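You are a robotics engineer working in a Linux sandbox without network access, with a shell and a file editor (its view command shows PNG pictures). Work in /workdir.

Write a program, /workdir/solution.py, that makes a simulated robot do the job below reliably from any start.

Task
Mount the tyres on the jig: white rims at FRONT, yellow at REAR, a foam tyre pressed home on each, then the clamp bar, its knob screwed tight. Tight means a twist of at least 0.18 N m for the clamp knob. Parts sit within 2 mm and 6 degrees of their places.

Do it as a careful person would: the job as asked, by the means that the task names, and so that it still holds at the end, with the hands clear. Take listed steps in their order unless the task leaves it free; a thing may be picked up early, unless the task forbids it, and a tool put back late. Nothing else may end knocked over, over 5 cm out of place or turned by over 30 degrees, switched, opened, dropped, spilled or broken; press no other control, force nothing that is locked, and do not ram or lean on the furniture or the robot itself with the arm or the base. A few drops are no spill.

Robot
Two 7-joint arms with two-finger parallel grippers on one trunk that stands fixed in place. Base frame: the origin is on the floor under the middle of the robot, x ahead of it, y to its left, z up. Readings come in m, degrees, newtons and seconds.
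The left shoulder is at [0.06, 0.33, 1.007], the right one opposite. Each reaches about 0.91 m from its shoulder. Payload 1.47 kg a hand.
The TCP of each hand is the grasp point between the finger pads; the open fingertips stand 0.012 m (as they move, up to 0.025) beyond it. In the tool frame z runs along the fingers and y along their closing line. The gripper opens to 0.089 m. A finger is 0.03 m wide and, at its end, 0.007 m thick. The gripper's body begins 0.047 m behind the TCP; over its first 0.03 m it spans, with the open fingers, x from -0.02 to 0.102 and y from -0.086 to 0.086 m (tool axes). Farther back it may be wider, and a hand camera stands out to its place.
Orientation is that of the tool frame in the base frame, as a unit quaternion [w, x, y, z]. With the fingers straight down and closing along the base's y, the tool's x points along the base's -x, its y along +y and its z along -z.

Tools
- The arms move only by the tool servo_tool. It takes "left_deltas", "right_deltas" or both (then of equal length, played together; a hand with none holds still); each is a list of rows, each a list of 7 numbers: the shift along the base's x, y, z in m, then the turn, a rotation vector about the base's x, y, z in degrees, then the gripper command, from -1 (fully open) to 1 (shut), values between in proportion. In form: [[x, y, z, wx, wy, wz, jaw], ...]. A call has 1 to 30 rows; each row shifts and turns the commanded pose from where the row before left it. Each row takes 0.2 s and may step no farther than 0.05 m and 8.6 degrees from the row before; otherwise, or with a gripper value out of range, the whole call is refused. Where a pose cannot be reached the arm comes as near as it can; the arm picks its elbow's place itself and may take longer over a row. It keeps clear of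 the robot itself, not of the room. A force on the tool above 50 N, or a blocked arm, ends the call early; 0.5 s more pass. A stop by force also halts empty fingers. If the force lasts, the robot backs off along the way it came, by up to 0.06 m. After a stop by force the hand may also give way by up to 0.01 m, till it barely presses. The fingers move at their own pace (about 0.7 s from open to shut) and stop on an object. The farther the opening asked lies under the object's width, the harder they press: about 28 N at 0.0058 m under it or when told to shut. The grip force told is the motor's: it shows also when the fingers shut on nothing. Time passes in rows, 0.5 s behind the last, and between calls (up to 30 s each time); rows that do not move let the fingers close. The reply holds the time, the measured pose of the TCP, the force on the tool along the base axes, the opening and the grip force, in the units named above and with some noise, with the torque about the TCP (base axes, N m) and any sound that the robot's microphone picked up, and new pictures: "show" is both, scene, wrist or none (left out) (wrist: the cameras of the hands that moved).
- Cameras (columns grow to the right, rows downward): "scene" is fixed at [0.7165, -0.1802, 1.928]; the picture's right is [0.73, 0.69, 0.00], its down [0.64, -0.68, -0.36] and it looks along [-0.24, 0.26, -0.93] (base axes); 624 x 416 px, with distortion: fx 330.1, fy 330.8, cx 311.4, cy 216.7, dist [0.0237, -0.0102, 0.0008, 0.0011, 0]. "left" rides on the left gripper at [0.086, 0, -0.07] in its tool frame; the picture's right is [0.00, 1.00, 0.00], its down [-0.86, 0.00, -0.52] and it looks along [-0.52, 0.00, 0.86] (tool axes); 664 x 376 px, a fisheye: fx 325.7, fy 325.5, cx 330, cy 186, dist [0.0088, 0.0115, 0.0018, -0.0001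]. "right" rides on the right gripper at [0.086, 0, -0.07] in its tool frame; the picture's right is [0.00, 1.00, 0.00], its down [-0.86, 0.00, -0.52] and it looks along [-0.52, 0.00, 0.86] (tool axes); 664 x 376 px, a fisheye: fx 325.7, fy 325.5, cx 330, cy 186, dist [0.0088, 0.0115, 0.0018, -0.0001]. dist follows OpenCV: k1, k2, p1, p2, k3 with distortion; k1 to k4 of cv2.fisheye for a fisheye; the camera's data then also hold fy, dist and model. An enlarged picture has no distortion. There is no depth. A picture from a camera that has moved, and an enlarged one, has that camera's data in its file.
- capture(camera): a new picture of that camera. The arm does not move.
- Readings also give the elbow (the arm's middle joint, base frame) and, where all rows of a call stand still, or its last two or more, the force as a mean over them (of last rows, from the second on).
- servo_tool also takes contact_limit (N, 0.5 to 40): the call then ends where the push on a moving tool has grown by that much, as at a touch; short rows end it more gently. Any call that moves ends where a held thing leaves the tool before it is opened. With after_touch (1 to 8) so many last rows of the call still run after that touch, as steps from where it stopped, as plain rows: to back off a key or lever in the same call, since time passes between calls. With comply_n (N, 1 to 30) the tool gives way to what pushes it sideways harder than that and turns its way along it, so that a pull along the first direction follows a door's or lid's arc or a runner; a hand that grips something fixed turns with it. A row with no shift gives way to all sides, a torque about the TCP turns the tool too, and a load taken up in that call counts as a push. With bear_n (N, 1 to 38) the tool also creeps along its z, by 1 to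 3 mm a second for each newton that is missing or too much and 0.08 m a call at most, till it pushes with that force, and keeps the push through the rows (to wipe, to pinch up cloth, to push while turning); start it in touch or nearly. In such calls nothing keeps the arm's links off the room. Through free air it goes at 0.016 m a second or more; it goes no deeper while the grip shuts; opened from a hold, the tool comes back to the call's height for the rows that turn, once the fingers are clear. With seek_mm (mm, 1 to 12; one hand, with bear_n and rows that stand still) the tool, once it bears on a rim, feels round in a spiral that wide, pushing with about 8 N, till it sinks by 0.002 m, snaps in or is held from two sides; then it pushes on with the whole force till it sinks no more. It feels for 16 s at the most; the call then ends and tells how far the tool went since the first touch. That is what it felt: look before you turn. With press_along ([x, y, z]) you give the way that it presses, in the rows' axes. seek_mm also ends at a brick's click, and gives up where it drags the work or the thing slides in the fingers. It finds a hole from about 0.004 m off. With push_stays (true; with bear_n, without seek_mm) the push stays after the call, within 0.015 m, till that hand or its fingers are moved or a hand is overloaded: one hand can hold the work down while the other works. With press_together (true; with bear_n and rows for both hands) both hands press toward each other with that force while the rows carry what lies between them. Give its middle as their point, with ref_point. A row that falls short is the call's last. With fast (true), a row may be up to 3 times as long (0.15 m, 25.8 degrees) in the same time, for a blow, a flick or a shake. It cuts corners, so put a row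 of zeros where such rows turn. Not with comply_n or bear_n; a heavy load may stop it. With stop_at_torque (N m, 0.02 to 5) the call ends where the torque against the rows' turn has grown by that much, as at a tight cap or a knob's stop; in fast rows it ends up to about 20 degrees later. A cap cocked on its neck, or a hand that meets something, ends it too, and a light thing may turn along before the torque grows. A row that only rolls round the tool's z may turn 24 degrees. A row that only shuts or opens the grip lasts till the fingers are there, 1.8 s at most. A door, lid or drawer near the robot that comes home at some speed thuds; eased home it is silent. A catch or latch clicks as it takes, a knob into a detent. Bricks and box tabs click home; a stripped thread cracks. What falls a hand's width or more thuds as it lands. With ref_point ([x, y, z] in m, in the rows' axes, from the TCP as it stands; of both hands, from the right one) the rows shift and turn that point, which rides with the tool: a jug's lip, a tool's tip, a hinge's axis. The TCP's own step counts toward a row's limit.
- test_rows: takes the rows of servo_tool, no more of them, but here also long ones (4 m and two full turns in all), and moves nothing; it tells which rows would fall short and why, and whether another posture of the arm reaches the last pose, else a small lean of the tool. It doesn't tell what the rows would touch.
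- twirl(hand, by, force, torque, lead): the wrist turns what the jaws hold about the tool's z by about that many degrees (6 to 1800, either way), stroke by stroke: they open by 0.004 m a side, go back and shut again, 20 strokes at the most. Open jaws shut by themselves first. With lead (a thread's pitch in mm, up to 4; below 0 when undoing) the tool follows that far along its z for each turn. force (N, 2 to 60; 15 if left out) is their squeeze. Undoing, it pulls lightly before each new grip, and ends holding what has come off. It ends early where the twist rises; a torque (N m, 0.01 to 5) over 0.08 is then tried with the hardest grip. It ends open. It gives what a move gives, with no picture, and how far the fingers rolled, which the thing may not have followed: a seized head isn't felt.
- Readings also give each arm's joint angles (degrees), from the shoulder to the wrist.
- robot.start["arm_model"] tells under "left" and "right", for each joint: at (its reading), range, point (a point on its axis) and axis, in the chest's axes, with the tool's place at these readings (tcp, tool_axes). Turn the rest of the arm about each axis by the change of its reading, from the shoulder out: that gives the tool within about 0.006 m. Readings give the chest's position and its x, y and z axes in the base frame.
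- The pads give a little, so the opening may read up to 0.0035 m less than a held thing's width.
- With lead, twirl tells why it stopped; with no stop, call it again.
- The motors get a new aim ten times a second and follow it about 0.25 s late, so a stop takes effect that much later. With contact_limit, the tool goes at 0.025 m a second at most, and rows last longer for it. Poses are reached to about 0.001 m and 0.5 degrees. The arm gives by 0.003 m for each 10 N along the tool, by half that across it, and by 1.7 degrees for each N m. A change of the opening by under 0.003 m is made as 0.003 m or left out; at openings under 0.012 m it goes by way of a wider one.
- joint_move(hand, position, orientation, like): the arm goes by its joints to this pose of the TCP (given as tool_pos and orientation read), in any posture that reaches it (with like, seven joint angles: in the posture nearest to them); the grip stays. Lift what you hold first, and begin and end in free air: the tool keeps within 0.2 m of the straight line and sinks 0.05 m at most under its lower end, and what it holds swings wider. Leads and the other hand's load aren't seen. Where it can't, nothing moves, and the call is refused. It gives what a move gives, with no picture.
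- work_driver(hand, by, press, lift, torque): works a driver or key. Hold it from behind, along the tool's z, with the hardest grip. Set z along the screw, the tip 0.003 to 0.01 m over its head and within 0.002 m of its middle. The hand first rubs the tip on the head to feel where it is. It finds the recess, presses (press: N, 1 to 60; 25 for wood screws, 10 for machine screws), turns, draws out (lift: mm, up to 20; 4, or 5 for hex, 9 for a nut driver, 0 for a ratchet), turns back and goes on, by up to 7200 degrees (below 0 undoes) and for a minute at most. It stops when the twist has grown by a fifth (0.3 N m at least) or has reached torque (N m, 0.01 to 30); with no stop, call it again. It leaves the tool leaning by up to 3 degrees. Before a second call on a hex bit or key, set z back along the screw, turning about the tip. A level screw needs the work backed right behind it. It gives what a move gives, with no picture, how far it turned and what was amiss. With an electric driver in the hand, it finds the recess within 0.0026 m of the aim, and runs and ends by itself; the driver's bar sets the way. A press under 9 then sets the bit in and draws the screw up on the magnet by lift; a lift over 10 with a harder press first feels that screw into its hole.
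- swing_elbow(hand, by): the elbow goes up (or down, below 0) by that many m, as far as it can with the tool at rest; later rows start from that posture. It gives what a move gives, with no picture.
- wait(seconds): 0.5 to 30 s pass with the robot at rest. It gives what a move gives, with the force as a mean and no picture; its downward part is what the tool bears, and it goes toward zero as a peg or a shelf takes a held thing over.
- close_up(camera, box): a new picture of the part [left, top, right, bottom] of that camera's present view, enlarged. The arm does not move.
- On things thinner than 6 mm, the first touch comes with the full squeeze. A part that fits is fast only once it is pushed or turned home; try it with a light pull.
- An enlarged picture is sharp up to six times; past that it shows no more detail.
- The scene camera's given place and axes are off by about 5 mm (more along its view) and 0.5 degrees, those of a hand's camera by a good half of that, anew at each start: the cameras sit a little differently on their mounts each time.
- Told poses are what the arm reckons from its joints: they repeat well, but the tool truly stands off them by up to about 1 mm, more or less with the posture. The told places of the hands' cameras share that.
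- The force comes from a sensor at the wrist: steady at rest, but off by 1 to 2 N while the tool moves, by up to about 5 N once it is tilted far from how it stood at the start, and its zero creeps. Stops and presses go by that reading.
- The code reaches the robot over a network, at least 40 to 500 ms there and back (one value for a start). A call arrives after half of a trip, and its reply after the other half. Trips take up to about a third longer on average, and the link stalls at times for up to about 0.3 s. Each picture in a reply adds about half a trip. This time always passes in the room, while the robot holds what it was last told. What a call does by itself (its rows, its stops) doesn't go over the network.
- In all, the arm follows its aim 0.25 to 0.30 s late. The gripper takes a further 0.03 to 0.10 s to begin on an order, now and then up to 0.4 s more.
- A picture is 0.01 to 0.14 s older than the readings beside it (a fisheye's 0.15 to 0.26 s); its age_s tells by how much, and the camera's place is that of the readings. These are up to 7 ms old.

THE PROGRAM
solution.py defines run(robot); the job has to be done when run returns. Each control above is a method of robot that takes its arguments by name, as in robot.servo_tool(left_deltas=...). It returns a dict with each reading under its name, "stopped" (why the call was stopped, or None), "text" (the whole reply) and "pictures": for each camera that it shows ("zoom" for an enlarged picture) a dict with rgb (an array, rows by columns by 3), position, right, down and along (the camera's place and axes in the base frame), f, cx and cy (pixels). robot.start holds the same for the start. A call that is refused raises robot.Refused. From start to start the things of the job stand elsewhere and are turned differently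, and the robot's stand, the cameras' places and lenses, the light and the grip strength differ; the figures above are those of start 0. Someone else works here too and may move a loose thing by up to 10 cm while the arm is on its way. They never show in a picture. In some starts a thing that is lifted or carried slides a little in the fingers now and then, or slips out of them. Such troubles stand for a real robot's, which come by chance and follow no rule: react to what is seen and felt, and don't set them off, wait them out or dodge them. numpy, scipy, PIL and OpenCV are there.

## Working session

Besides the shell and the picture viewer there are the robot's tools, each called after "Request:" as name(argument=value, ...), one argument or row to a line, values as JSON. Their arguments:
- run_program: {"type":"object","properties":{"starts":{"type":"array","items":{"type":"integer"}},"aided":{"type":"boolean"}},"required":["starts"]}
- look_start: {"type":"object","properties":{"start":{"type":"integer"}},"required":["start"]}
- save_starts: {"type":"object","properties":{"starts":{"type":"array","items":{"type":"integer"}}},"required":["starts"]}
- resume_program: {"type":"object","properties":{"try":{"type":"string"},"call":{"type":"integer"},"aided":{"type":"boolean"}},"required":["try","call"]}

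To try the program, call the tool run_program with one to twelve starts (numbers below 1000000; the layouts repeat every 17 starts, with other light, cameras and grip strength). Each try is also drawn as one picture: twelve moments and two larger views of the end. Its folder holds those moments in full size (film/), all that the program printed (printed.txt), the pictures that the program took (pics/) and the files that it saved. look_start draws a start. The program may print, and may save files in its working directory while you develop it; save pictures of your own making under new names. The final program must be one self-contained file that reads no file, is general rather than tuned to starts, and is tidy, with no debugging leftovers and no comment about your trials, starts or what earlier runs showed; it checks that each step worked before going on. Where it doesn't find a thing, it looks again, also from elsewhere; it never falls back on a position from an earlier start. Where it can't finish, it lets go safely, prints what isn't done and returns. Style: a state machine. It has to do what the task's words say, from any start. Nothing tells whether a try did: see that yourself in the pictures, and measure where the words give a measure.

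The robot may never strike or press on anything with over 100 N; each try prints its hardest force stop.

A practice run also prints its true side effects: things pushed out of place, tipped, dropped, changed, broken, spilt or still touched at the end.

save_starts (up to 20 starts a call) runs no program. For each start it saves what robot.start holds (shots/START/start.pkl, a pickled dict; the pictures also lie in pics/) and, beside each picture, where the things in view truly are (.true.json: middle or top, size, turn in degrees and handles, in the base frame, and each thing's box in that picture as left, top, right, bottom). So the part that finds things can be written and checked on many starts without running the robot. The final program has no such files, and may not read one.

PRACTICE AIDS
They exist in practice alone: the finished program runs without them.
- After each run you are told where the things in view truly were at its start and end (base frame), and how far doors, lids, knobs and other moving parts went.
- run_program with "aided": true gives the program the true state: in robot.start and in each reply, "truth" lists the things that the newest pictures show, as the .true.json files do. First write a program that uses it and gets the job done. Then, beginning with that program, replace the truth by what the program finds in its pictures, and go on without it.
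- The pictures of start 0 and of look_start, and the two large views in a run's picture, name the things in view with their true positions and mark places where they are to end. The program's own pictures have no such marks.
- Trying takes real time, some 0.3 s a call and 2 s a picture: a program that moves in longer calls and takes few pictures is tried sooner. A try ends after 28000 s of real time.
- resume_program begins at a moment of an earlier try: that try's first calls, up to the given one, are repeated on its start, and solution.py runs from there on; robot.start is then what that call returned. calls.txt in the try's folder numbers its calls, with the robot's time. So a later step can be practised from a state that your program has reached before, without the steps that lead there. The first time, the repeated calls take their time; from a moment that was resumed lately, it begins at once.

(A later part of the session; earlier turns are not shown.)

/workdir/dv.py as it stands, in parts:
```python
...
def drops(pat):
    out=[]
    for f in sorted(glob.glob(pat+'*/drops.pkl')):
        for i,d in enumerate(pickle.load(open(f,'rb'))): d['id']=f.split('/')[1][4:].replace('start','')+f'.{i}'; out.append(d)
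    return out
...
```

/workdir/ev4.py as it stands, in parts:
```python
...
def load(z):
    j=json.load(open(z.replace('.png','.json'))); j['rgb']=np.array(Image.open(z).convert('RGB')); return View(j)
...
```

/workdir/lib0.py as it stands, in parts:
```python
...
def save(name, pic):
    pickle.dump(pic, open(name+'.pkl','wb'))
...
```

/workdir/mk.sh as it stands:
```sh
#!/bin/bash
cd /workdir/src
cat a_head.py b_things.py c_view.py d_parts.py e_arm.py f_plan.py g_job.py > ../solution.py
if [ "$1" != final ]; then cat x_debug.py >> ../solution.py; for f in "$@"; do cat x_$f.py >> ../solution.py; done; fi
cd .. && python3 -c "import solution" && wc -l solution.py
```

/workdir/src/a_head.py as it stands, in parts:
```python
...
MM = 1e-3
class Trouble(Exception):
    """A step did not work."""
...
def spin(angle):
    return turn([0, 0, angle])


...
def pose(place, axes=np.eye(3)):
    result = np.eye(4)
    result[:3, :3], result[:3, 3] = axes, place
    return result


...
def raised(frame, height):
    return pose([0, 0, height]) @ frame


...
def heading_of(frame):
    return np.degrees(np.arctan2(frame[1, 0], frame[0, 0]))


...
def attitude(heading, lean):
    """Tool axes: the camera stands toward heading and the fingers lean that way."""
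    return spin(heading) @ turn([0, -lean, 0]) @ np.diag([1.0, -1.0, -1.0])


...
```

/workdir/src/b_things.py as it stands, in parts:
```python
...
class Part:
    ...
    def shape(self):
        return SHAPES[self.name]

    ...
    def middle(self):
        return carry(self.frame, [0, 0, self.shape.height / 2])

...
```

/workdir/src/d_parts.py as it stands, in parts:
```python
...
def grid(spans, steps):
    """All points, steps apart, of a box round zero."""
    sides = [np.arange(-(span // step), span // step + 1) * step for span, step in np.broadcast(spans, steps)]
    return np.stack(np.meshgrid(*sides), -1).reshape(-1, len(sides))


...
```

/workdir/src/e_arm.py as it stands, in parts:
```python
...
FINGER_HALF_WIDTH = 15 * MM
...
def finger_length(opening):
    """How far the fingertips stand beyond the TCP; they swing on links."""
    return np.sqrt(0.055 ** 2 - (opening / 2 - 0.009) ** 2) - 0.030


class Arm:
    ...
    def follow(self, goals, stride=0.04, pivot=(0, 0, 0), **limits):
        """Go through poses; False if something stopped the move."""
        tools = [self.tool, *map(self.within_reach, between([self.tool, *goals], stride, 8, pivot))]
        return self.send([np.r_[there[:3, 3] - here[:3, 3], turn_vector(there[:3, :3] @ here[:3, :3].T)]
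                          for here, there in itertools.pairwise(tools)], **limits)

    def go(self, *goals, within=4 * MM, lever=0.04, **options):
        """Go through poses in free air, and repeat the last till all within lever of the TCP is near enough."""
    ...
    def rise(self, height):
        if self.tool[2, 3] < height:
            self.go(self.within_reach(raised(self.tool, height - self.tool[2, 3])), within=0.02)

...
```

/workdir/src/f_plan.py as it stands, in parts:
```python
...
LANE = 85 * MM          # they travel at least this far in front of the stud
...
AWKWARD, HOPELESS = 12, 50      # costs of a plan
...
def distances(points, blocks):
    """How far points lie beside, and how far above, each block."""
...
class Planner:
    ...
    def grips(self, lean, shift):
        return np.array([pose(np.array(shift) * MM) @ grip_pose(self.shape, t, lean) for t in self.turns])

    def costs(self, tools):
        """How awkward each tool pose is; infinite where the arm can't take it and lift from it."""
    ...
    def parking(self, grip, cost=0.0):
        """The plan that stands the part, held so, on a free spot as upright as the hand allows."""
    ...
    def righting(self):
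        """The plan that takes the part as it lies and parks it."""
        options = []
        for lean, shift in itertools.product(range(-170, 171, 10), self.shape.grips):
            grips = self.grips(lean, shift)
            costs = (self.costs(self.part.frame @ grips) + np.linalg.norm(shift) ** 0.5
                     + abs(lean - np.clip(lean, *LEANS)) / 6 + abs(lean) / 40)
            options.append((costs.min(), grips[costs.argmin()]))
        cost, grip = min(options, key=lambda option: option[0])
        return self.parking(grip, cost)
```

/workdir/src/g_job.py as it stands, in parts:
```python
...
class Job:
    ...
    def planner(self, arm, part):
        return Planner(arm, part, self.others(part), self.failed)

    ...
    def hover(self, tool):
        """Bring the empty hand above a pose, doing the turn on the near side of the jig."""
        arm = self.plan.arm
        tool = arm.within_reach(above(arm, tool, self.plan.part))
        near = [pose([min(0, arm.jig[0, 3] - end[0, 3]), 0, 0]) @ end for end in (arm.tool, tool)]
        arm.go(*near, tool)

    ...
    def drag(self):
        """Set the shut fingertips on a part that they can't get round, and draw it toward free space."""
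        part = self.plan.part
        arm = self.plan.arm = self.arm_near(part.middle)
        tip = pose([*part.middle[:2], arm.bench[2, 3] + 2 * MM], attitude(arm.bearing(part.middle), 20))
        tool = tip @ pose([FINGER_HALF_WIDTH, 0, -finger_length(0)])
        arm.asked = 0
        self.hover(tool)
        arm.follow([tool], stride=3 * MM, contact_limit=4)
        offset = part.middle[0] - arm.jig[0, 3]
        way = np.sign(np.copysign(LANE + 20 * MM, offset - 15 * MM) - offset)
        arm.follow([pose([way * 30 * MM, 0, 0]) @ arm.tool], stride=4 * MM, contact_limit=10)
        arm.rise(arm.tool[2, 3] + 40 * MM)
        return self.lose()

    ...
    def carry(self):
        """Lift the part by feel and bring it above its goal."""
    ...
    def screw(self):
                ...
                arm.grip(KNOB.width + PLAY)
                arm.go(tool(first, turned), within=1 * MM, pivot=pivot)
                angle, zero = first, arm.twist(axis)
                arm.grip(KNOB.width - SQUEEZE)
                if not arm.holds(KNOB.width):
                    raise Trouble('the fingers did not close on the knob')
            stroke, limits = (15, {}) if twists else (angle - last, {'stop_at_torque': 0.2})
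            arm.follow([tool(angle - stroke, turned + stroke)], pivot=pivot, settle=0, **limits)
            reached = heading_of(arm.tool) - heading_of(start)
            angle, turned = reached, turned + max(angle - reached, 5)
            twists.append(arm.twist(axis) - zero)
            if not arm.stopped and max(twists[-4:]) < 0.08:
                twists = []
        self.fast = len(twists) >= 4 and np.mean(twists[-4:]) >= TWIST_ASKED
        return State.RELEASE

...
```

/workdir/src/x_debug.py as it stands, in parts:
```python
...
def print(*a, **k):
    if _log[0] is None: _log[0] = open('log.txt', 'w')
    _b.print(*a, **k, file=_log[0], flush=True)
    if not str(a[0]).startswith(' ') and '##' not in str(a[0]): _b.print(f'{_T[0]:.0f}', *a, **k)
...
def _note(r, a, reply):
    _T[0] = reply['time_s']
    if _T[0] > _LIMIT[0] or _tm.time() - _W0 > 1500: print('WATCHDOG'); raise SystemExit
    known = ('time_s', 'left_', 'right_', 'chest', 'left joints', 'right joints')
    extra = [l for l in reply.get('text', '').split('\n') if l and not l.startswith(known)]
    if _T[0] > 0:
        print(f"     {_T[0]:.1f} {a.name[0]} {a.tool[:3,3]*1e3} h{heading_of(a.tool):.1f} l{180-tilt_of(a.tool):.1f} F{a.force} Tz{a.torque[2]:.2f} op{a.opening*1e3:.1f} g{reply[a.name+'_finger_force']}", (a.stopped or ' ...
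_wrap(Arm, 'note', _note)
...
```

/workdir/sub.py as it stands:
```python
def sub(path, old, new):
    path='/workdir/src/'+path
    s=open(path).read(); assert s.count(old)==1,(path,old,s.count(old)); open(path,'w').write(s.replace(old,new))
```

```bash
cd /workdir && awk '/^10[0-9][0-9] ## CHOOSE/{f=1} f' runs/023_start66/log.txt | cut -c1-170 | head -90
```

```text
1022 ## CHOOSE clamp knob on the stud
  PLAN right cost 4.2 part [582.9  30.7 821.5] lean 20 h 60>90
1022 ## APPROACH clamp knob on the stud
     1033.7 l [ 318.9  470.1 1099.2] h-29.8 l0.2 F[ 0.2 -0.2  0.5] Tz-0.01 op88.8 g0.2  
     1038.2 r [580.8  26.4 921.9] h60.1 l18.9 F[-0.3  0.3 -0.3] Tz-0.03 op37.6 g0.0  
  SIGHT clamp knob 0.94 at [584.7  30.8 823. ] ang [ 1.3 -0.8  0.3] d [1.7 0.1 1.5] [ 2.4 -1.5 -0. ]
1038 ## GRASP clamp knob on the stud
     1040.4 r [581.9  25.6 922.1] h59.8 l21.2 F[-0.2  0.2 -0.4] Tz-0.03 op37.6 g0.0  
     1044.2 r [581.6  25.1 855.3] h59.7 l21.5 F[-0.2  0.3 -0.4] Tz-0.03 op37.6 g0.0  
  SIGHT clamp knob 0.91 at [583.9  29.6 820.1] ang [-0.1 -0.1  0.3] d [-0.7 -1.2 -2.9] [-1.4  0.7 -0. ]
     1046.2 r [581.5  25.2 855.5] h59.9 l21.8 F[-0.4  0.3 -0.2] Tz-0.03 op29.6 g26.7  
1046 ## CARRY clamp knob on the stud
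     1048.6 r [581.4  25.5 889. ] h59.9 l21.8 F[-0.3  0.3 -0.5] Tz-0.03 op29.6 g26.7  
     1051.6 r [684.7  24.4 923.9] h89.7 l19.7 F[-0.1 -0.3 -0.4] Tz-0.01 op29.6 g27.1  
  SIGHT clamp knob 0.82 at [683.8  27.6 887. ] ang [-1.6 -0.  30.2] d [-0.8 -0.5 -1.4] [-1.3 -0.2  0. ]
  GOAL n7 [ 0.4 -0.4  2.5] 0.01
  HELD right clamp knob [-3.4 -0.8  3.6] [-0.2 -1.3 -0.1]
1052 ## SEAT clamp knob on the stud
     1053.2 r [686.   24.7 922.4] h89.6 l21.4 F[-0.2  0.4 -0.6] Tz-0.01 op29.6 g27.4  
  SIGHT clamp knob 0.83 at [684.9  28.8 885.5] ang [-0.4  0.1 30.2] d [-0.1 -0.2 -0.1] [-0.4 -0.   0. ]
  GOAL n6 [0.  0.2 2.2] 0.02
  HELD right clamp knob [-3.6 -0.9  3.7] [-0.2 -1.7 -0.1]
     1054.9 r [686.   24.7 922.5] h90.2 l21.8 F[-0.2  0.2 -0.7] Tz-0.02 op29.6 g26.8  
     1057.3 r [685.3  23.5 909.8] h89.7 l21.9 F[ 1.8 -0.2  4.6] Tz-0.01 op29.6 g26.3  
  GAP clamp knob 5.2 off [-0.1 -0.9] in tool [-0.8 -0.1 -0.3] right snaps 0
1057 ## SCREW clamp knob on the stud
     1058.5 r [685.4  23.5 909.8] h89.7 l21.9 F[2.1 0.4 3.2] Tz-0.02 op29.6 g27.3  
  GAP clamp knob 5.2 off [ 0.  -0.9] in tool [-0.8  0.  -0.3] right snaps 0
  TWIST -0.011
     1062.1 r [679.7  30.3 909.6] h-9.6 l22.1 F[1.2 2.6 2.9] Tz0.04 op29.6 g26.8  ['right hand out of reach, approached as far as the arm can: row 14 (row 14: joint 1 at 
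  TWIST 0.022
     1063.0 r [679.8  30.3 909.6] h-10.1 l21.9 F[1.1 2.9 2.9] Tz0.03 op29.6 g26.5  ['right hand out of reach, approached as far as the arm can: row 1 (row 1: joint 1 at i
  TWIST 0.011
     1064.0 r [679.8  30.3 909.6] h-10.4 l22.0 F[1.2 2.8 2.9] Tz0.04 op29.6 g26.5  ['right hand out of reach, approached as far as the arm can: row 1 (row 1: joint 1 at i
  TWIST 0.022
     1065.0 r [679.8  30.3 909.6] h-11.0 l22.0 F[2.7 5.2 2.3] Tz0.04 op29.6 g27.2  ['right hand out of reach, approached as far as the arm can: row 1 (row 1: joint 1 at i
  TWIST 0.005
     1066.0 r [679.8  30.3 909.5] h-11.4 l22.1 F[2.8 4.8 2.6] Tz0.05 op29.6 g26.6  ['right hand out of reach, approached as far as the arm can: row 1 (row 1: joint 1 at i
  TWIST 0.017
     1066.9 r [679.9  30.3 909.5] h-11.8 l21.9 F[2.9 4.8 2.5] Tz0.02 op29.6 g26.5  ['right hand out of reach, approached as far as the arm can: row 1 (row 1: joint 1 at i
  TWIST -0.013
     1067.9 r [679.7  30.2 909.4] h-12.4 l22.2 F[7.2 7.9 2. ] Tz0.05 op29.6 g27.1  ['right hand out of reach, approached as far as the arm can: row 1 (row 1: joint 1 at i
  TWIST -0.011
     1068.9 r [679.8  30.3 909.4] h-13.2 l22.2 F[6.2 6.1 1.8] Tz0.05 op29.6 g27.0  ['right hand out of reach, approached as far as the arm can: row 1 (row 1: joint 1 at i
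  TWIST 0.001
     1069.8 r [679.7  30.2 909.4] h-13.4 l22.2 F[8.  8.7 1.3] Tz0.08 op29.6 g26.8  ['right hand out of reach, approached as far as the arm can: row 1 (row 1: joint 1 at i
  TWIST 0.013
     1070.8 r [679.7  30.2 909.4] h-13.8 l22.2 F[8.  8.6 1.4] Tz0.06 op29.6 g27.1  ['right hand out of reach, approached as far as the arm can: row 1 (row 1: joint 1 at i
  TWIST -0.007
     1071.8 r [679.7  30.1 909.4] h-14.1 l22.2 F[10.  10.9  1.1] Tz0.09 op29.6 g26.7  ['right hand out of reach, approached as far as the arm can: row 1 (row 1: joint 1 a
  TWIST 0.007
     1072.8 r [679.7  30.1 909.4] h-14.8 l22.3 F[10.4 12.   0.5] Tz0.06 op29.6 g26.8  ['right hand out of reach, approached as far as the arm can: row 1 (row 1: joint 1 a
  TWIST -0.031
     1073.8 r [679.7  30.1 909.4] h-15.0 l22.3 F[10.  10.9  1.1] Tz0.06 op29.6 g26.8  ['right hand out of reach, approached as far as the arm can: row 1 (row 1: joint 1 a
  TWIST -0.023
     1074.7 r [679.7  30.2 909.4] h-15.5 l22.4 F[11.7 13.2  0.4] Tz0.09 op29.6 g26.8  ['right hand out of reach, approached as far as the arm can: row 1 (row 1: joint 1 a
  TWIST -0.011
     1075.7 r [679.6  30.2 909.3] h-16.0 l22.5 F[13.5 14.9  0.4] Tz0.09 op29.6 g27.1  ['right hand out of reach, approached as far as the arm can: row 1 (row 1: joint 1 a
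  TWIST -0.027
     1076.7 r [679.5  30.2 909.3] h-16.5 l22.5 F[13.9 15.4  0.4] Tz0.08 op29.6 g26.9  ['right hand out of reach, approached as far as the arm can: row 1 (row 1: joint 1 a
  TWIST -0.042
     1077.7 r [679.5  30.2 909.3] h-16.5 l22.5 F[13.1 14.6  0.2] Tz0.12 op29.6 g27.5  ['right hand out of reach, approached as far as the arm can: row 1 (row 1: joint 1 a
  TWIST 0.005
     1078.6 r [679.5  30.3 909.3] h-16.9 l22.7 F[15.6 17.1  0. ] Tz0.12 op29.6 g27.2  ['right hand out of reach, approached as far as the arm can: row 1 (row 1: joint 1 a
  TWIST -0.017
     1079.6 r [679.5  30.3 909.3] h-17.3 l22.5 F[15.4 17.4 -0.2] Tz0.11 op29.6 g27.0  ['right hand out of reach, approached as far as the arm can: row 1 (row 1: joint 1 a
  TWIST -0.029
     1080.6 r [679.4  30.3 909.3] h-17.7 l22.7 F[17.  20.8 -0.7] Tz0.15 op29.6 g26.6  ['right hand out of reach, approached as far as the arm can: row 1 (row 1: joint 1 a
  TWIST -0.014
     1081.5 r [679.4  30.3 909.2] h-18.6 l22.7 F[17.  20.9 -0.6] Tz0.14 op30.1 g27.3  ['right hand out of reach, approached as far as the arm can: row 1 (row 1: joint 1 a
  TWIST -0.025
     1082.5 r [679.4  30.3 909.1] h-19.2 l22.6 F[16.2 22.1 -0.8] Tz0.14 op30.1 g26.7  ['right hand out of reach, approached as far as the arm can: row 1 (row 1: joint 1 a
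  TWIST -0.030
     1083.5 r [679.4  30.3 909.1] h-19.7 l22.4 F[17.8 23.9 -1.1] Tz0.13 op30.1 g26.7  ['right hand out of reach, approached as far as the arm can: row 1 (row 1: joint 1 a
  TWIST -0.055
     1084.5 r [679.4  30.3 909.1] h-20.0 l22.4 F[17.5 25.3 -1.5] Tz0.15 op30.1 g27.0  ['right hand out of reach, approached as far as the arm can: row 1 (row 1: joint 1 a
  TWIST -0.043
     1085.4 r [679.   30.6 909. ] h-20.7 l22.5 F[19.6 28.1 -3.1] Tz0.19 op30.1 g26.7  ['right hand out of reach, approached as far as the arm can: row 1 (row 1: joint 1 a
  TWIST -0.041
     1086.4 r [679.   30.6 909. ] h-20.9 l22.4 F[18.4 28.8 -3.2] Tz0.16 op30.1 g27.2  ['right hand out of reach, approached as far as the arm can: row 1 (row 1: joint 1 a
  TWIST -0.073
     1087.4 r [679.   30.6 909. ] h-21.4 l22.4 F[20.6 30.8 -3.3] Tz0.22 op30.1 g27.1  ['right hand out of reach, approached as far as the arm can: row 1 (row 1: joint 1 a
  TWIST -0.031
     1088.3 r [679.   30.6 908.9] h-22.1 l22.4 F[20.1 32.4 -4. ] Tz0.20 op30.1 g27.1  ['right hand out of reach, approached as far as the arm can: row 1 (row 1: joint 1 a
  TWIST -0.060
     1089.3 r [678.9  30.7 908.9] h-22.4 l22.4 F[21.6 33.9 -4. ] Tz0.23 op29.6 g27.2  ['right hand out of reach, approached as far as the arm can: row 1 (row 1: joint 1 a
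  TWIST -0.049
     1090.3 r [678.8  30.6 908.8] h-22.9 l22.4 F[20.5 35.5 -4.6] Tz0.23 op29.6 g26.9  ['right hand out of reach, approached as far as the arm can: row 1 (row 1: joint 1 a
  TWIST -0.058
     1091.3 r [678.8  30.6 908.8] h-23.6 l22.4 F[22.3 37.  -4.7] Tz0.25 op29.6 g26.7  ['right hand out of reach, approached as far as the arm can: row 1 (row 1: joint 1 a
```

View /workdir/runs/023_start67/film.png

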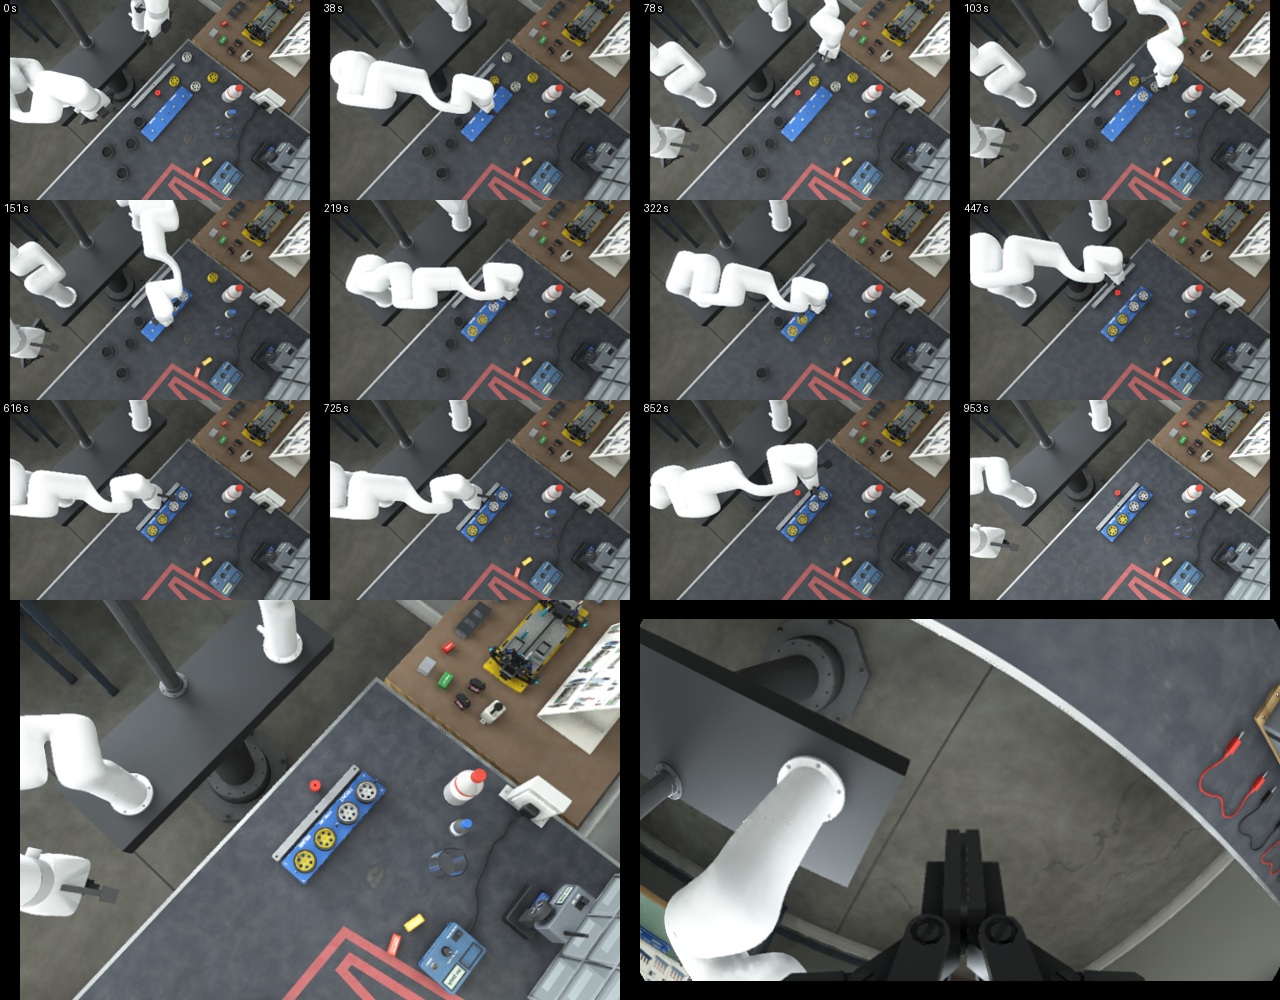

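```bash
cd /workdir && grep -m1 "out of reach" runs/023_start66/log.txt; grep -c "out of reach" runs/02[0-3]_*/log.txt | grep -v ":0"; ls runs/023_start66 | head; head -5 runs/023_start66/calls.txt | cut -c1-300; python3 - <<'E'
import pickle,glob
s=pickle.load(open(sorted(glob.glob('shots/*/start.pkl'))[0],'rb'))
for n in ('left','right'):
    print(n,[(j['range']) for j in s['arm_model'][n]['joints']] if isinstance(s['arm_model'][n],dict) and 'joints' in s['arm_model'][n] else s['arm_model'][n])
E
grep -A9 -m2 "## DRAG" runs/023_start67/log.txt | cut -c1-200;  grep -A9 -m1 "## DRAG" runs/023_start64/log.txt | cut -c1-200; grep -A9 -m1 "## DRAG" runs/023_start61/log.txt | cut -c1-200
```

```text
     321.9 r [576.7  21.9 978.2] h86.9 l20.0 F[-0.7  0.  -0.6] Tz0.02 op57.6 g0.0  ['right hand out of reach, approached as far as the arm can: row 3 (row 3: the arm is stretched; short by 0.023 m and 0.0 degrees)']
runs/023_start63/log.txt:52
runs/023_start66/log.txt:767
calls.txt
drops.pkl
film
film.png
log.txt
pics
printed.txt
sights.pkl
solution.py
1 2.7 s joint_move
2 5.5 s joint_move
3 5.7 s close_up
4 10.2 s servo_tool
5 10.4 s close_up
left {'at': [-26.69, -13.59, -17.24, 100.47, -3.84, 92.59, 136.32], 'range': [[-175.0, 175.0], [-116.0, 118.0], [-175.0, 175.0], [-3.0, 181.0], [-175.0, 175.0], [-95.0, 178.0], [-175.0, 175.0]], 'point': [[0.06, 0.33, 0.0], [0.06, 0.33, 0.0], [-0.0015, 0.2991, 0.2848], [0.0351, 0.3349, 0.2966], [0.2764, 0.5726, 0.3889], [0.2764, 0.5726, 0.3889], [0.3315, 0.6248, 0.2918]], 'axis': [[0.0, 0.0, -1.0], [-0.4491, 0.8935, 0.0], [0.2099, 0.1055, -0.972], [-0.6863, 0.7239, -0.0696], [-0.7229, -0.6896, -0.0441], [-0.6901, 0.7237, -0.0027], [-0.001, 0.0027, 1.0]], 'slides': [False, False, False, False, False, False, False], 'tcp': [0.3317, 0.6244,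 0.142], 'tool_axes': [[-1.0, 0.0006, -0.001], [0.0006, 1.0, -0.0027], [0.001, -0.0027, -1.0]]}
right {'at': [61.07, -22.99, -21.67, 106.65, -8.29, 94.87, -139.76], 'range': [[-175.0, 175.0], [-116.0, 118.0], [-175.0, 175.0], [-3.0, 181.0], [-175.0, 175.0], [-95.0, 178.0], [-175.0, 175.0]], 'point': [[0.06, -0.33, 0.0], [0.06, -0.33, 0.0], [0.0046, -0.4302, 0.2697], [0.0433, -0.4002, 0.2888], [0.3061, -0.1923, 0.3939], [0.3061, -0.1923, 0.3939], [0.3639, -0.1432, 0.2969]], 'axis': [[0.0, 0.0, 1.0], [-0.8752, 0.4838, 0.0], [-0.1889, -0.3418, 0.9206], [-0.6489, 0.7471, 0.1442], [0.7603, 0.6442, 0.0839], [-0.6465, 0.7629, 0.0006], [-0.0012, -0.0003, -1.0]], 'slides': [False, False, False, False, False, False, False], 'tcp': [0.3638, -0.1432, 0.1471], 'tool_axes': [[-1.0, -0.0006, 0.0012], [-0.0006, 1.0, -0.0003], [-0.0012, -0.0003, -1.0]]}
477 ## DRAG clamp bar on the wheels
     481.5 r [523.1 -20.8 924. ] h33.6 l20.3 F[0.  0.1 0. ] Tz-0.03 op0.0 g20.7  
     487.2 r [523.6 -20.6 857.4] h33.6 l19.6 F[-0.1  0.   0.6] Tz0.00 op0.0 g20.4 stopped in row 25 (right hand): the force on the tool changed by as much as was asked; the commanded pose now  
     489.6 r [493.1 -20.7 857.7] h33.6 l19.7 F[ 0.  -0.2  0. ] Tz0.00 op0.0 g20.4  
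     490.9 r [493.2 -20.8 897.9] h33.6 l19.7 F[0.3 0.1 0.2] Tz0.00 op0.0 g20.2  
491 ## SEARCH clamp bar on the wheels
     492.1 r [493.6 -21.  952.6] h33.6 l19.6 F[ 0.2 -0.2 -0.1] Tz-0.01 op88.8 g0.1  
     495.8 r [ 515.5  -84.1 1074.7] h-70.0 l5.0 F[ 0.1  0.  -0.1] Tz-0.03 op88.8 g0.1  
     499.0 r [ 421.3  -20.6 1072. ] h0.0 l40.1 F[-0.1 -0.3  0.1] Tz0.04 op88.8 g0.0  
     502.3 r [ 516.8   41.6 1073.2] h70.0 l5.0 F[-0.1  0.1 -0.3] Tz-0.02 op88.8 g0.1  
--
502 ## DRAG clamp bar on the wheels
     508.1 r [523.3 -21.  924. ] h33.5 l20.0 F[ 0.1  0.1 -0.1] Tz-0.01 op0.0 g22.8  
     513.8 r [523.1 -20.5 857.5] h34.0 l20.0 F[0.  0.  0.6] Tz-0.02 op0.0 g22.8 stopped in row 25 (right hand): the force on the tool changed by as much as was asked; the commanded pose now  
     516.2 r [493.4 -20.6 857.7] h34.0 l20.0 F[ 0.3  0.2 -0.2] Tz-0.02 op0.0 g22.7  
     517.5 r [493.2 -20.4 897.2] h34.0 l20.0 F[0.3 0.  0. ] Tz0.00 op0.0 g22.6  
518 ## SEARCH clamp bar on the wheels
     518.8 r [493.6 -20.9 953.6] h34.0 l20.1 F[ 0.1 -0.1 -0.1] Tz-0.01 op88.8 g0.0  
     522.4 r [ 515.4  -81.7 1074.3] h-70.1 l4.8 F[ 0.3  0.5 -0.2] Tz-0.03 op88.8 g0.2  
     525.6 r [ 421.   -21.2 1071.7] h0.2 l39.9 F[0.3 0.  0. ] Tz-0.02 op88.8 g0.1  
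     528.8 r [ 516.2   42.  1073.8] h69.9 l5.3 F[0.2 0.  0.1] Tz-0.01 op88.8 g0.1  
765 ## DRAG clamp bar on the wheels
     773.1 l [689.2  21.8 926.8] h-26.5 l19.9 F[-0.1  0.3  0.4] Tz0.02 op0.0 g22.9  
     778.4 l [687.   21.6 869.9] h-26.2 l20.0 F[-0.3  0.4  0.4] Tz0.02 op0.0 g22.9 stopped in row 22 (left hand): the force on the tool changed by as much as was asked; the commanded pose now l 
     781.0 l [716.7  22.  868.9] h-26.2 l20.0 F[-0.5  0.2 -0.2] Tz0.04 op0.0 g22.9  
     782.4 l [716.7  22.2 909.8] h-26.2 l20.1 F[-0.3  0.2 -0.3] Tz0.03 op0.0 g22.8  
782 ## SEARCH clamp bar on the wheels
     783.8 l [716.5  21.4 953.4] h-26.2 l20.3 F[-0.2  0.1 -0.3] Tz0.03 op88.7 g0.0  
     786.1 l [ 642.    13.5 1071.8] h-70.0 l4.8 F[ 0.   0.1 -0.2] Tz0.03 op88.7 g0.1  
     789.9 l [ 646.3   21.2 1069.4] h-0.0 l39.9 F[-0.6 -0.2 -0.2] Tz0.03 op88.7 g0.1  
     793.8 l [ 667.2  111.5 1070.5] h70.3 l4.8 F[-0.2  0.1 -0.4] Tz0.01 op88.7 g0.0  
453 ## DRAG clamp bar on the wheels
     461.4 l [798.6  66.  925.7] h-19.9 l20.1 F[0.6 0.4 0.3] Tz-0.02 op0.0 g22.5  
     467.1 l [803.3  63.9 858.1] h-19.5 l20.1 F[ 0.7 -0.6  1. ] Tz0.00 op0.0 g22.9 stopped in row 25 (left hand): the force on the tool changed by as much as was asked; the commanded pose now l 
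     469.6 l [814.2  69.8 858. ] h-19.5 l20.1 F[ 0.7 -0.1  0.1] Tz-0.01 op0.0 g23.1  
     471.2 l [809.4  72.9 897.7] h-19.5 l20.1 F[ 0.6  0.4 -0.2] Tz-0.02 op0.0 g22.8  
471 ## SEARCH clamp bar on the wheels
     472.6 l [797.6  76.3 954.1] h-19.5 l19.9 F[0.7 0.1 0.3] Tz-0.02 op88.7 g0.1  
     475.0 l [ 670.    76.6 1070.5] h-70.0 l5.1 F[ 0.1 -0.3 -0.6] Tz0.01 op88.7 g0.1  
     478.7 l [ 739.    71.5 1069.5] h0.2 l39.8 F[ 0.4 -0.1  0. ] Tz0.01 op88.7 g0.0  
     482.4 l [ 688.3  171.9 1070.4] h69.9 l5.0 F[0.8 0.  0.2] Tz0.02 op88.7 g0.2  
```

```bash
cd /workdir && cat kin.py; grep -m3 -B3 "out of reach" runs/023_start63/log.txt | cut -c1-420; grep -h "out of reach" runs/020_*/log.txt runs/022_*/log.txt | cut -c1-330 | head
```

```text
import numpy as np, pickle
from scipy.spatial.transform import Rotation as Rot
def rodr(a,t):
    K=np.array([[0,-a[2],a[1]],[a[2],0,-a[0]],[-a[1],a[0],0]]); return np.eye(3)+np.sin(t)*K+(1-np.cos(t))*K@K
class Kin:
    def __init__(s,start,hand):
        m=start['arm_model'][hand]; s.at=np.array(m['at']); s.rng=np.array(m['range']); s.pt=np.array(m['point']); s.ax=np.array(m['axis']); s.ax/=np.linalg.norm(s.ax,axis=1,keepdims=True)
        s.tcp=np.array(m['tcp']); s.Rt=np.array(m['tool_axes']).T; s.chest=np.array(start['chest position'])
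    def fk(s,q):
        R=np.eye(3); t=np.zeros(3); P=[];A=[]
        for i in range(7):
            P.append(R@s.pt[i]+t+s.chest); A.append(R@s.ax[i])
            Q=rodr(s.ax[i],np.radians(q[i]-s.at[i])); t=t+R@(s.pt[i]-Q@s.pt[i]); R=R@Q
        return R@s.tcp+t+s.chest, R@s.Rt, np.array(P), np.array(A)
    def ik(s,p,R,q0,it=100):
        q=np.array(q0,float)
        for _ in range(it):
            pp,RR,P,A=s.fk(q); e=np.r_[p-pp,0.3*Rot.from_matrix(R@RR.T).as_rotvec()]
            if np.linalg.norm(e)<1e-5: break
            J=np.vstack([np.cross(A,pp-P).T,0.3*A.T])
            dq=J.T@np.linalg.solve(J@J.T+1e-4*np.eye(6),e)
            dq*=min(1,0.3/np.abs(dq).max())
            q=np.clip(q+np.degrees(dq),s.rng[:,0],s.rng[:,1])
        return q,np.linalg.norm(e)
DOWN = np.array([[-1.,0,0],[0,1,0],[0,0,-1]])
def down(yaw=0., pitch=0.):
    return Rot.from_euler('z', yaw, degrees=True).as_matrix() @ Rot.from_euler('y', pitch, degrees=True).as_matrix() @ DOWN
if __name__=='__main__':
    np.set_printoptions(precision=4,suppress=True,linewidth=150)
    st=pickle.load(open('shots/0/start.pkl','rb'))
    for h in ('left','right'):
        k=Kin(st,h); p,R,P,A=k.fk(np.zeros(7)); print(h,p,R,P,A,sep='\n')
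    k=Kin(st,'left')
    print(k.fk([-143.9, -61.8, 94.1, 37.1, 67.8, 122.0, 175.6])[0])
    for z in (0.83,0.85,0.88,0.92,0.96,1.0,1.05):
        q=np.array([0,30,0,90,0,60,90.])
        for r in np.arange(0.6,0.76,0.002):
            q2,e=k.ik(np.array([0.06+r,0.33,z]),down(90),q,300)
            if e>2e-4: break
            q=q2
        print(z,round(r-0.002,3),q)
     538.9 l [ 661.4   94.5 1071.8] h70.0 l5.3 F[0.3 0.3 0.1] Tz0.00 op88.9 g0.0  
STRAY foam tyre None [453.  29. 851.] t90
539 ## SEARCH foam tyre on the REAR outer rim
     547.0 l [ 646.7  112.9 1074.2] h64.7 l4.5 F[0.1 0.8 0.3] Tz-0.01 op88.9 g0.0  ['left hand out of reach, approached as far as the arm can: row 1 (row 1: joint 4 at its end (1 is at the shoulder); short by 0.014 m and 3.0 degrees)']
     548.0 l [ 645.7  113.5 1074.9] h64.9 l4.6 F[0.5 0.  0. ] Tz0.00 op88.9 g0.1  ['left hand out of reach, approached as far as the arm can: row 1 (row 1: joint 4 at its end (1 is at the shoulder); short by 0.036 m and 7.0 degrees)']
     549.0 l [ 645.6  115.1 1074.7] h64.3 l4.6 F[0.4 0.3 0.1] Tz0.00 op88.9 g0.0  ['left hand out of reach, approached as far as the arm can: row 1 (row 1: joint 4 at its end (1 is at the shoulder); short by 0.036 m and 7.0 degrees)']
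```

```bash
cd /workdir && grep -E " 47[0-9]\.[0-9] s" runs/023_start67/calls.txt; grep -E " 76[0-9]\.[0-9] s" runs/023_start64/calls.txt; python3 - <<'E'
from sub import sub
sub('x_debug.py', '''g{reply[a.name+'_finger_force']}",''', '''g{reply[a.name+'_finger_force']} q{np.round(reply[a.name+'_joint angles']).astype(int).tolist()}",''')
E
cat > src/x_exp.py <<'E'


def run(robot):
    import builtins
    arm = Arm(robot, 'right')
    arm.asked = 0
    for force, heading, lean, x in ((5, 0, 20, 0.5185),):
        tip = pose([x, -0.0237, 0.822], attitude(heading, lean))
        tool = tip @ pose([FINGER_HALF_WIDTH, 0, -finger_length(0)])
        arm.go(raised(tool, 0.06))
        arm.follow([tool], stride=3 * MM, contact_limit=4)
        for k in range(3):
            arm.follow([pose([-0.010, 0, 0]) @ arm.tool], stride=2 * MM, settle=0, bear_n=force, press_along=[0, 0, -1])
            builtins.print(arm.tool[:3, 3] * 1e3, arm.force, arm.stopped)
        arm.rise(1.0)
        builtins.print([t for t in robot.capture(camera='right')['truth'] if 'bar' in t['name']])
E
./mk.sh exp
```

```text
260 470.0 s close_up
261 470.4 s capture
262 473.4 s servo_tool
263 473.5 s close_up
264 473.7 s capture
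265 476.6 s servo_tool
266 476.7 s close_up
267 476.9 s capture
353 760.8 s servo_tool
354 761.1 s close_up
355 761.5 s capture
356 764.8 s servo_tool
357 765.0 s close_up
358 765.4 s capture
1505 solution.py
```

Request:
resume_program(
  try="023_start67",
  call=267,
  aided=true,
)

```text
start 67: the program ran to its end; ended at 492 s after 7 calls; force stops 0; side effects: none; picture: runs/024_start67/film.png
truly, at the start (base frame, m): white rim middle [0.6, 0.195, 0.833], turned -67.0 degrees; white rim middle [0.452, 0.299, 0.833], turned -29.0 degrees; yellow rim middle [0.639, 0.299, 0.833], turned -38.0 degrees; yellow rim middle [0.492, 0.14, 0.833], turned -13.0 degrees; clamp bar middle [0.42, 0.05, 0.825], turned -91.0 degrees; foam tyre middle [0.499, -0.157, 0.832], turned -106.0 degrees; foam tyre middle [0.482, -0.375, 0.832], turned -91.0 degrees; foam tyre middle [0.545, -0.266, 0.832], turned -58.0 degrees; foam tyre middle [0.609, -0.399, 0.832], turned 20.0 degrees; clamp knob middle [0.468, 0.029, 0.83], turned -93.0 degrees
truly, at the end (base frame, m): 
truly, parts that move: charger start key slides from 0 (shut) to 2 (open) mm: -0 at the start, -0 to -0 on the way, -0 at the end; charger current dial turns from 0 (shut) to 90 (open) degrees: 0 at the start, 0 to 0 on the way, 0 at the end; front left steering knuckle turns from -18 (shut) to 18 (open) degrees: -0 at the start, -0 to -0 on the way, -0 at the end; front left suspension arm turns from 0 (shut) to 4 (open) degrees: -0 at the start, -0 to -0 on the way, -0 at the end; front right suspension arm turns from 0 (shut) to 4 (open) degrees: -0 at the start, -0 to -0 on the way, -0 at the end; front right steering knuckle turns from -18 (shut) to 18 (open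) degrees: -0 at the start, -0 to -0 on the way, -0 at the end
[515.7 -22.9 857.6] [ 0.4 -0.8  6.1] None
[506.4 -23.4 857.8] [2.4 0.  3.9] None
[495.1 -23.4 857.7] [ 1.3 -0.4  4.5] None
[]
```

```bash
cd /workdir && ls runs/024_start67/film runs/024_start67/pics && python3 -c "
from PIL import Image
im=Image.open('runs/024_start67/film.png'); im.crop((0,600,1280,1000)).save('v/m.png')"
```

```text
runs/024_start67/film:
00_0s.png
01_26s.png
02_52s.png
03_72s.png
04_97s.png
05_124s.png
06_160s.png
07_206s.png
08_271s.png
09_322s.png
10_402s.png
11_492s.png

runs/024_start67/pics:
309_right.json
309_right.png
316_right.json
316_right.png
```

View /workdir/v/m.png

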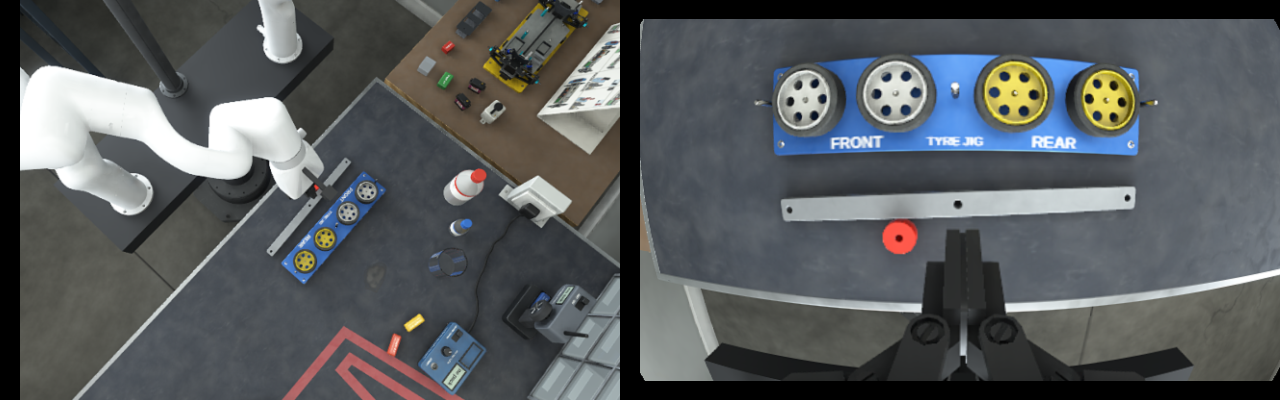

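```bash
cd /workdir && cat > src/x_exp.py <<'E'


def run(robot):
    import builtins
    arm = Arm(robot, 'left')
    arm.asked = 0
    for force, heading, lean, x in ((5, 0, 20, 0.6815),):
        tip = pose([x, 0.024, 0.822], attitude(heading, lean))
        tool = tip @ pose([FINGER_HALF_WIDTH, 0, -finger_length(0)])
        arm.go(raised(tool, 0.08))
        arm.follow([tool], stride=3 * MM, contact_limit=4)
        builtins.print(arm.tool[:3, 3] * 1e3, arm.force, arm.stopped)
        arm.follow([pose([0.022, 0, 0]) @ arm.tool], stride=2 * MM, settle=0, bear_n=force, press_along=[0, 0, -1])
        builtins.print(arm.tool[:3, 3] * 1e3, arm.force, arm.stopped)
        arm.rise(1.0)
        builtins.print([t for t in robot.capture(camera='left')['truth'] if 'bar' in t['name']])
E
./mk.sh exp
```

```text
1505 solution.py
```

Request:
resume_program(
  try="023_start64",
  call=358,
  aided=true,
)

```text
start 64: the program ran to its end; ended at 779 s after 5 calls; force stops 0; side effects: none; picture: runs/025_start64/film.png
truly, at the start (base frame, m): white rim middle [0.682, 0.25, 0.833], turned -79.0 degrees; white rim middle [0.504, 0.338, 0.833], turned -46.0 degrees; yellow rim middle [0.619, 0.364, 0.833], turned -76.0 degrees; yellow rim middle [0.562, 0.191, 0.833], turned -72.0 degrees; clamp bar middle [0.475, 0.047, 0.825], turned -88.0 degrees; foam tyre middle [0.558, -0.117, 0.832], turned -113.0 degrees; foam tyre middle [0.503, -0.296, 0.832], turned -62.0 degrees; foam tyre middle [0.684, -0.184, 0.832], turned -97.0 degrees; foam tyre middle [0.599, -0.342, 0.832], turned -87.0 degrees; clamp knob middle [0.571, -0.023, 0.83], turned 51.0 degrees
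truly, at the end (base frame, m): white rim middle [0.635, 0.076, 0.845], turned -150.0 degrees; white rim middle [0.635, 0.154, 0.845], turned -90.0 degrees; yellow rim middle [0.635, -0.016, 0.845], turned -90.0 degrees; yellow rim middle [0.635, -0.094, 0.845], turned -30.0 degrees; clamp bar middle [0.69, 0.025, 0.825], turned -89.0 degrees; foam tyre middle [0.635, 0.154, 0.846], turned 179.0 degrees; foam tyre middle [0.635, 0.076, 0.846], turned -62.0 degrees; foam tyre middle [0.635, -0.016, 0.846], turned -97.0 degrees; foam tyre middle [0.635, -0.094, 0.846], turned -87.0 degrees; clamp knob middle [0.571, -0.023, 0.83], turned 51.0 degrees; lab beaker middle [0.91, 0.14, 0.867], turned -90.0 degrees; lid middle [0.88, 0.24, 0.903], turned -90.0 degrees; receiver battery middle [0.945, -0.025, 0.827], turned -105.0 degrees; shock oil bottle middle [0.88, 0.24, 0.864], turned -90.0 degrees; receiver battery middle [0.94, -0.1, 0.827], turned -70.0 degrees; lid middle [0.82, 0.32, 0.983], turned -90.0 degrees
truly, parts that move: charger start key slides from 0 (shut) to 2 (open) mm: -0 at the start, -0 to -0 on the way, -0 at the end; charger current dial turns from 0 (shut) to 90 (open) degrees: 0 at the start, 0 to 0 on the way, 0 at the end; front left suspension arm turns from 0 (shut) to 4 (open) degrees: -0 at the start, -0 to -0 on the way, -0 at the end; front right suspension arm turns from 0 (shut) to 4 (open) degrees: -0 at the start, -0 to -0 on the way, -0 at the end; front right steering knuckle turns from -18 (shut) to 18 (open) degrees: -0 at the start, -0 to -0 on the way, -0 at the end
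[689.2  24.5 869.8] [0.  0.2 0.3] stopped in row 23 (left hand): the force on the tool changed by as much as was asked; the commanded pose now lies on the row's line, as far along as the tool got
[710.2  24.4 856.4] [-0.4  0.1 -0.2] None
[{'name': 'clamp bar', 'centre': [0.69, 0.025, 0.825], 'size': [0.34, 0.022, 0.01], 'yaw': -89.0, 'tilt': 0, 'foot_top_z': [0.82, 0.83]}]
```

```bash
cd /workdir && python3 - <<'E'
from sub import sub
sub('f_plan.py', '''        cost, grip = min(options, key=lambda option: option[0])
        return self.parking(grip, cost)
''', '''        cost, grip = min(options, key=lambda option: option[0])
        return self.parking(grip, cost)

    def dragging(self):
        """The short level shift after which the part has room and is best taken."""
        part = self.part
        tools = pose([*part.middle[:2], part.bottom], spin(heading_of(part.frame))) @ self.grips(0, (0, 0, 0))

        def cost(shift):
            beside, over = distances(carry(part.frame, self.shape.hull) + shift, self.blocks)
            room = np.where(over < -3 * MM, beside, np.inf).min() / MM
            grip_cost = self.costs(pose(shift) @ tools).min()
            return min(grip_cost, HOPELESS) - min(room, 20) + (shift[0] + np.linalg.norm(shift)) / MM / 10

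        return min((shift for shift in grid([0.031, 0.031, 0], [0.015, 0.015, 1]) if shift.any()), key=cost)
''')
sub('g_job.py', '''        offset = part.middle[0] - arm.jig[0, 3]
        way = np.sign(np.copysign(LANE + 20 * MM, offset - 15 * MM) - offset)
        arm.follow([pose([way * 30 * MM, 0, 0]) @ arm.tool], stride=4 * MM, contact_limit=10)
''', '''        arm.follow([pose(shift) @ arm.tool], stride=2 * MM, bear_n=5, press_along=[0, 0, -1])
''')
sub('g_job.py', '''        arm.asked = 0
        self.hover(tool)
''', '''        shift = self.planner(arm, part).dragging()
        arm.asked = 0
        self.hover(tool)
''')
sub('g_job.py', '''            reached = heading_of(arm.tool) - heading_of(start)
''', '''            reached = heading_of(arm.tool) - heading_of(start)
            if not arm.stopped and reached > angle - stroke + 8:
                raise Trouble(f'the {arm.name} arm falls short in turning the knob')
''')
E
sed -n '/^def find_stray/,$p' src/d_parts.py | tail -8; python3 dv.py runs/023_start63 0 2>&1 | tail -3; cat dv.py
```

```text
                for rank, frame in enumerate(guesses) if rank < 8 or ways[:rank].count(ways[rank]) < 2]
        fits = [locate(views, shape, frame, (1, 1, 1, 1, 1)) for frame, score in fits if score > STILL_SEEN]
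    for frame, score in sorted(fits, key=lambda fit: -fit[1]):
        if score > WELL_SEEN and is_new(frame):
            if shape.reversible and tilt_of(frame) > 90:
                frame = frame @ pose([0, 0, shape.height], turn([180, 0, 0]))
            return Part(name, frame, astray=True)
    return None
22
<class 'list'> [{'name': 'white rim', 'centre': [0.535, 0.076, 0.845], 'size': [0.054, 0.054, 0.026], 'yaw': -30.0, 'tilt': 0, 'foot_top_z': [0.832, 0.858]}, {'name': 'white rim', 'centre': [0.535, 0.154, 0.845], 'size': [0.054, 0.054, 0.026], 'yaw': -30.0, 'tilt': 0, 'foot_top_z': [0.832, 0.858]}, {'name': 'yellow rim', 'centre': [0.535, -0.094, 0.845], 'size': [0.054, 0.054, 0.026], 'yaw': -30.0, 'tilt': 0, 'foot_top_z': [0.832, 0.858]}, {'name': 'yellow rim', 'centre': [0.535, -0.016, 0.845], 'size': [0.054, 0.054, 0.026], 'yaw': -30.0, 'tilt': 0, 'foot_top_z': [0.832, 0.858]}, {'name': 'clamp bar', 'centre': [0.377, 0.025, 0.825], 'size': [0.34, 0.022, 0.01], 'yaw': -89.0, 'tilt': 0, 'foot_top_z': [0.82, 0.83]}, {'name': 'foam tyre', 'centre': [0.535, 0.076, 0.846], 'size': [0.062, 0.062, 0.024], 'yaw': -89.0, 'tilt': 0, 'foot_top_z': [0.834, 0.858]}, {'name': 'foam tyre', 'centre': [0.535, 0.154, 
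import pickle,glob,sys,cv2,numpy as np
def drops(pat):
    out=[]
    for f in sorted(glob.glob(pat+'*/drops.pkl')):
        for i,d in enumerate(pickle.load(open(f,'rb'))): d['id']=f.split('/')[1][4:].replace('start','')+f'.{i}'; out.append(d)
    return out
if __name__=='__main__':
    D=drops(sys.argv[1]); ims=[]
    for d in D:
        im=cv2.resize(d['views'][int(sys.argv[2])]['rgb'][:,:,::-1],(330,330),interpolation=cv2.INTER_AREA).copy(); cv2.putText(im,d['id']+' '+d['name'],(4,16),0,0.5,(0,255,255),1); ims.append(im)
    while len(ims)%5: ims.append(ims[0]*0)
    cv2.imwrite('v/m.png',np.vstack([np.hstack(ims[i:i+5]) for i in range(0,len(ims),5)])); print(len(D)); 
    t=D[0]['truth']; print(type(t), str(t)[:900])
```

```bash
cd /workdir && cat > dv3.py <<'E'
import sys,cv2,numpy as np
from dv import drops
rows=[]
for a in sys.argv[1:]:
    run,i=a.split(':'); d=drops('runs/'+run)[int(i)]
    rows.append(np.hstack([cv2.resize(v['rgb'][:,:,::-1],(450,450),interpolation=cv2.INTER_AREA) for v in d['views']])); print(d['point'],d['views'][0]['rgb'].shape)
cv2.imwrite('v/m.png',np.vstack(rows))
E
python3 dv3.py 023_start63:0 023_start63:1
```

```text
[ 0.5011     -0.1055      0.85367551] (664, 664, 3)
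[ 0.53341539 -0.11151375  0.85367551] (664, 664, 3)
```

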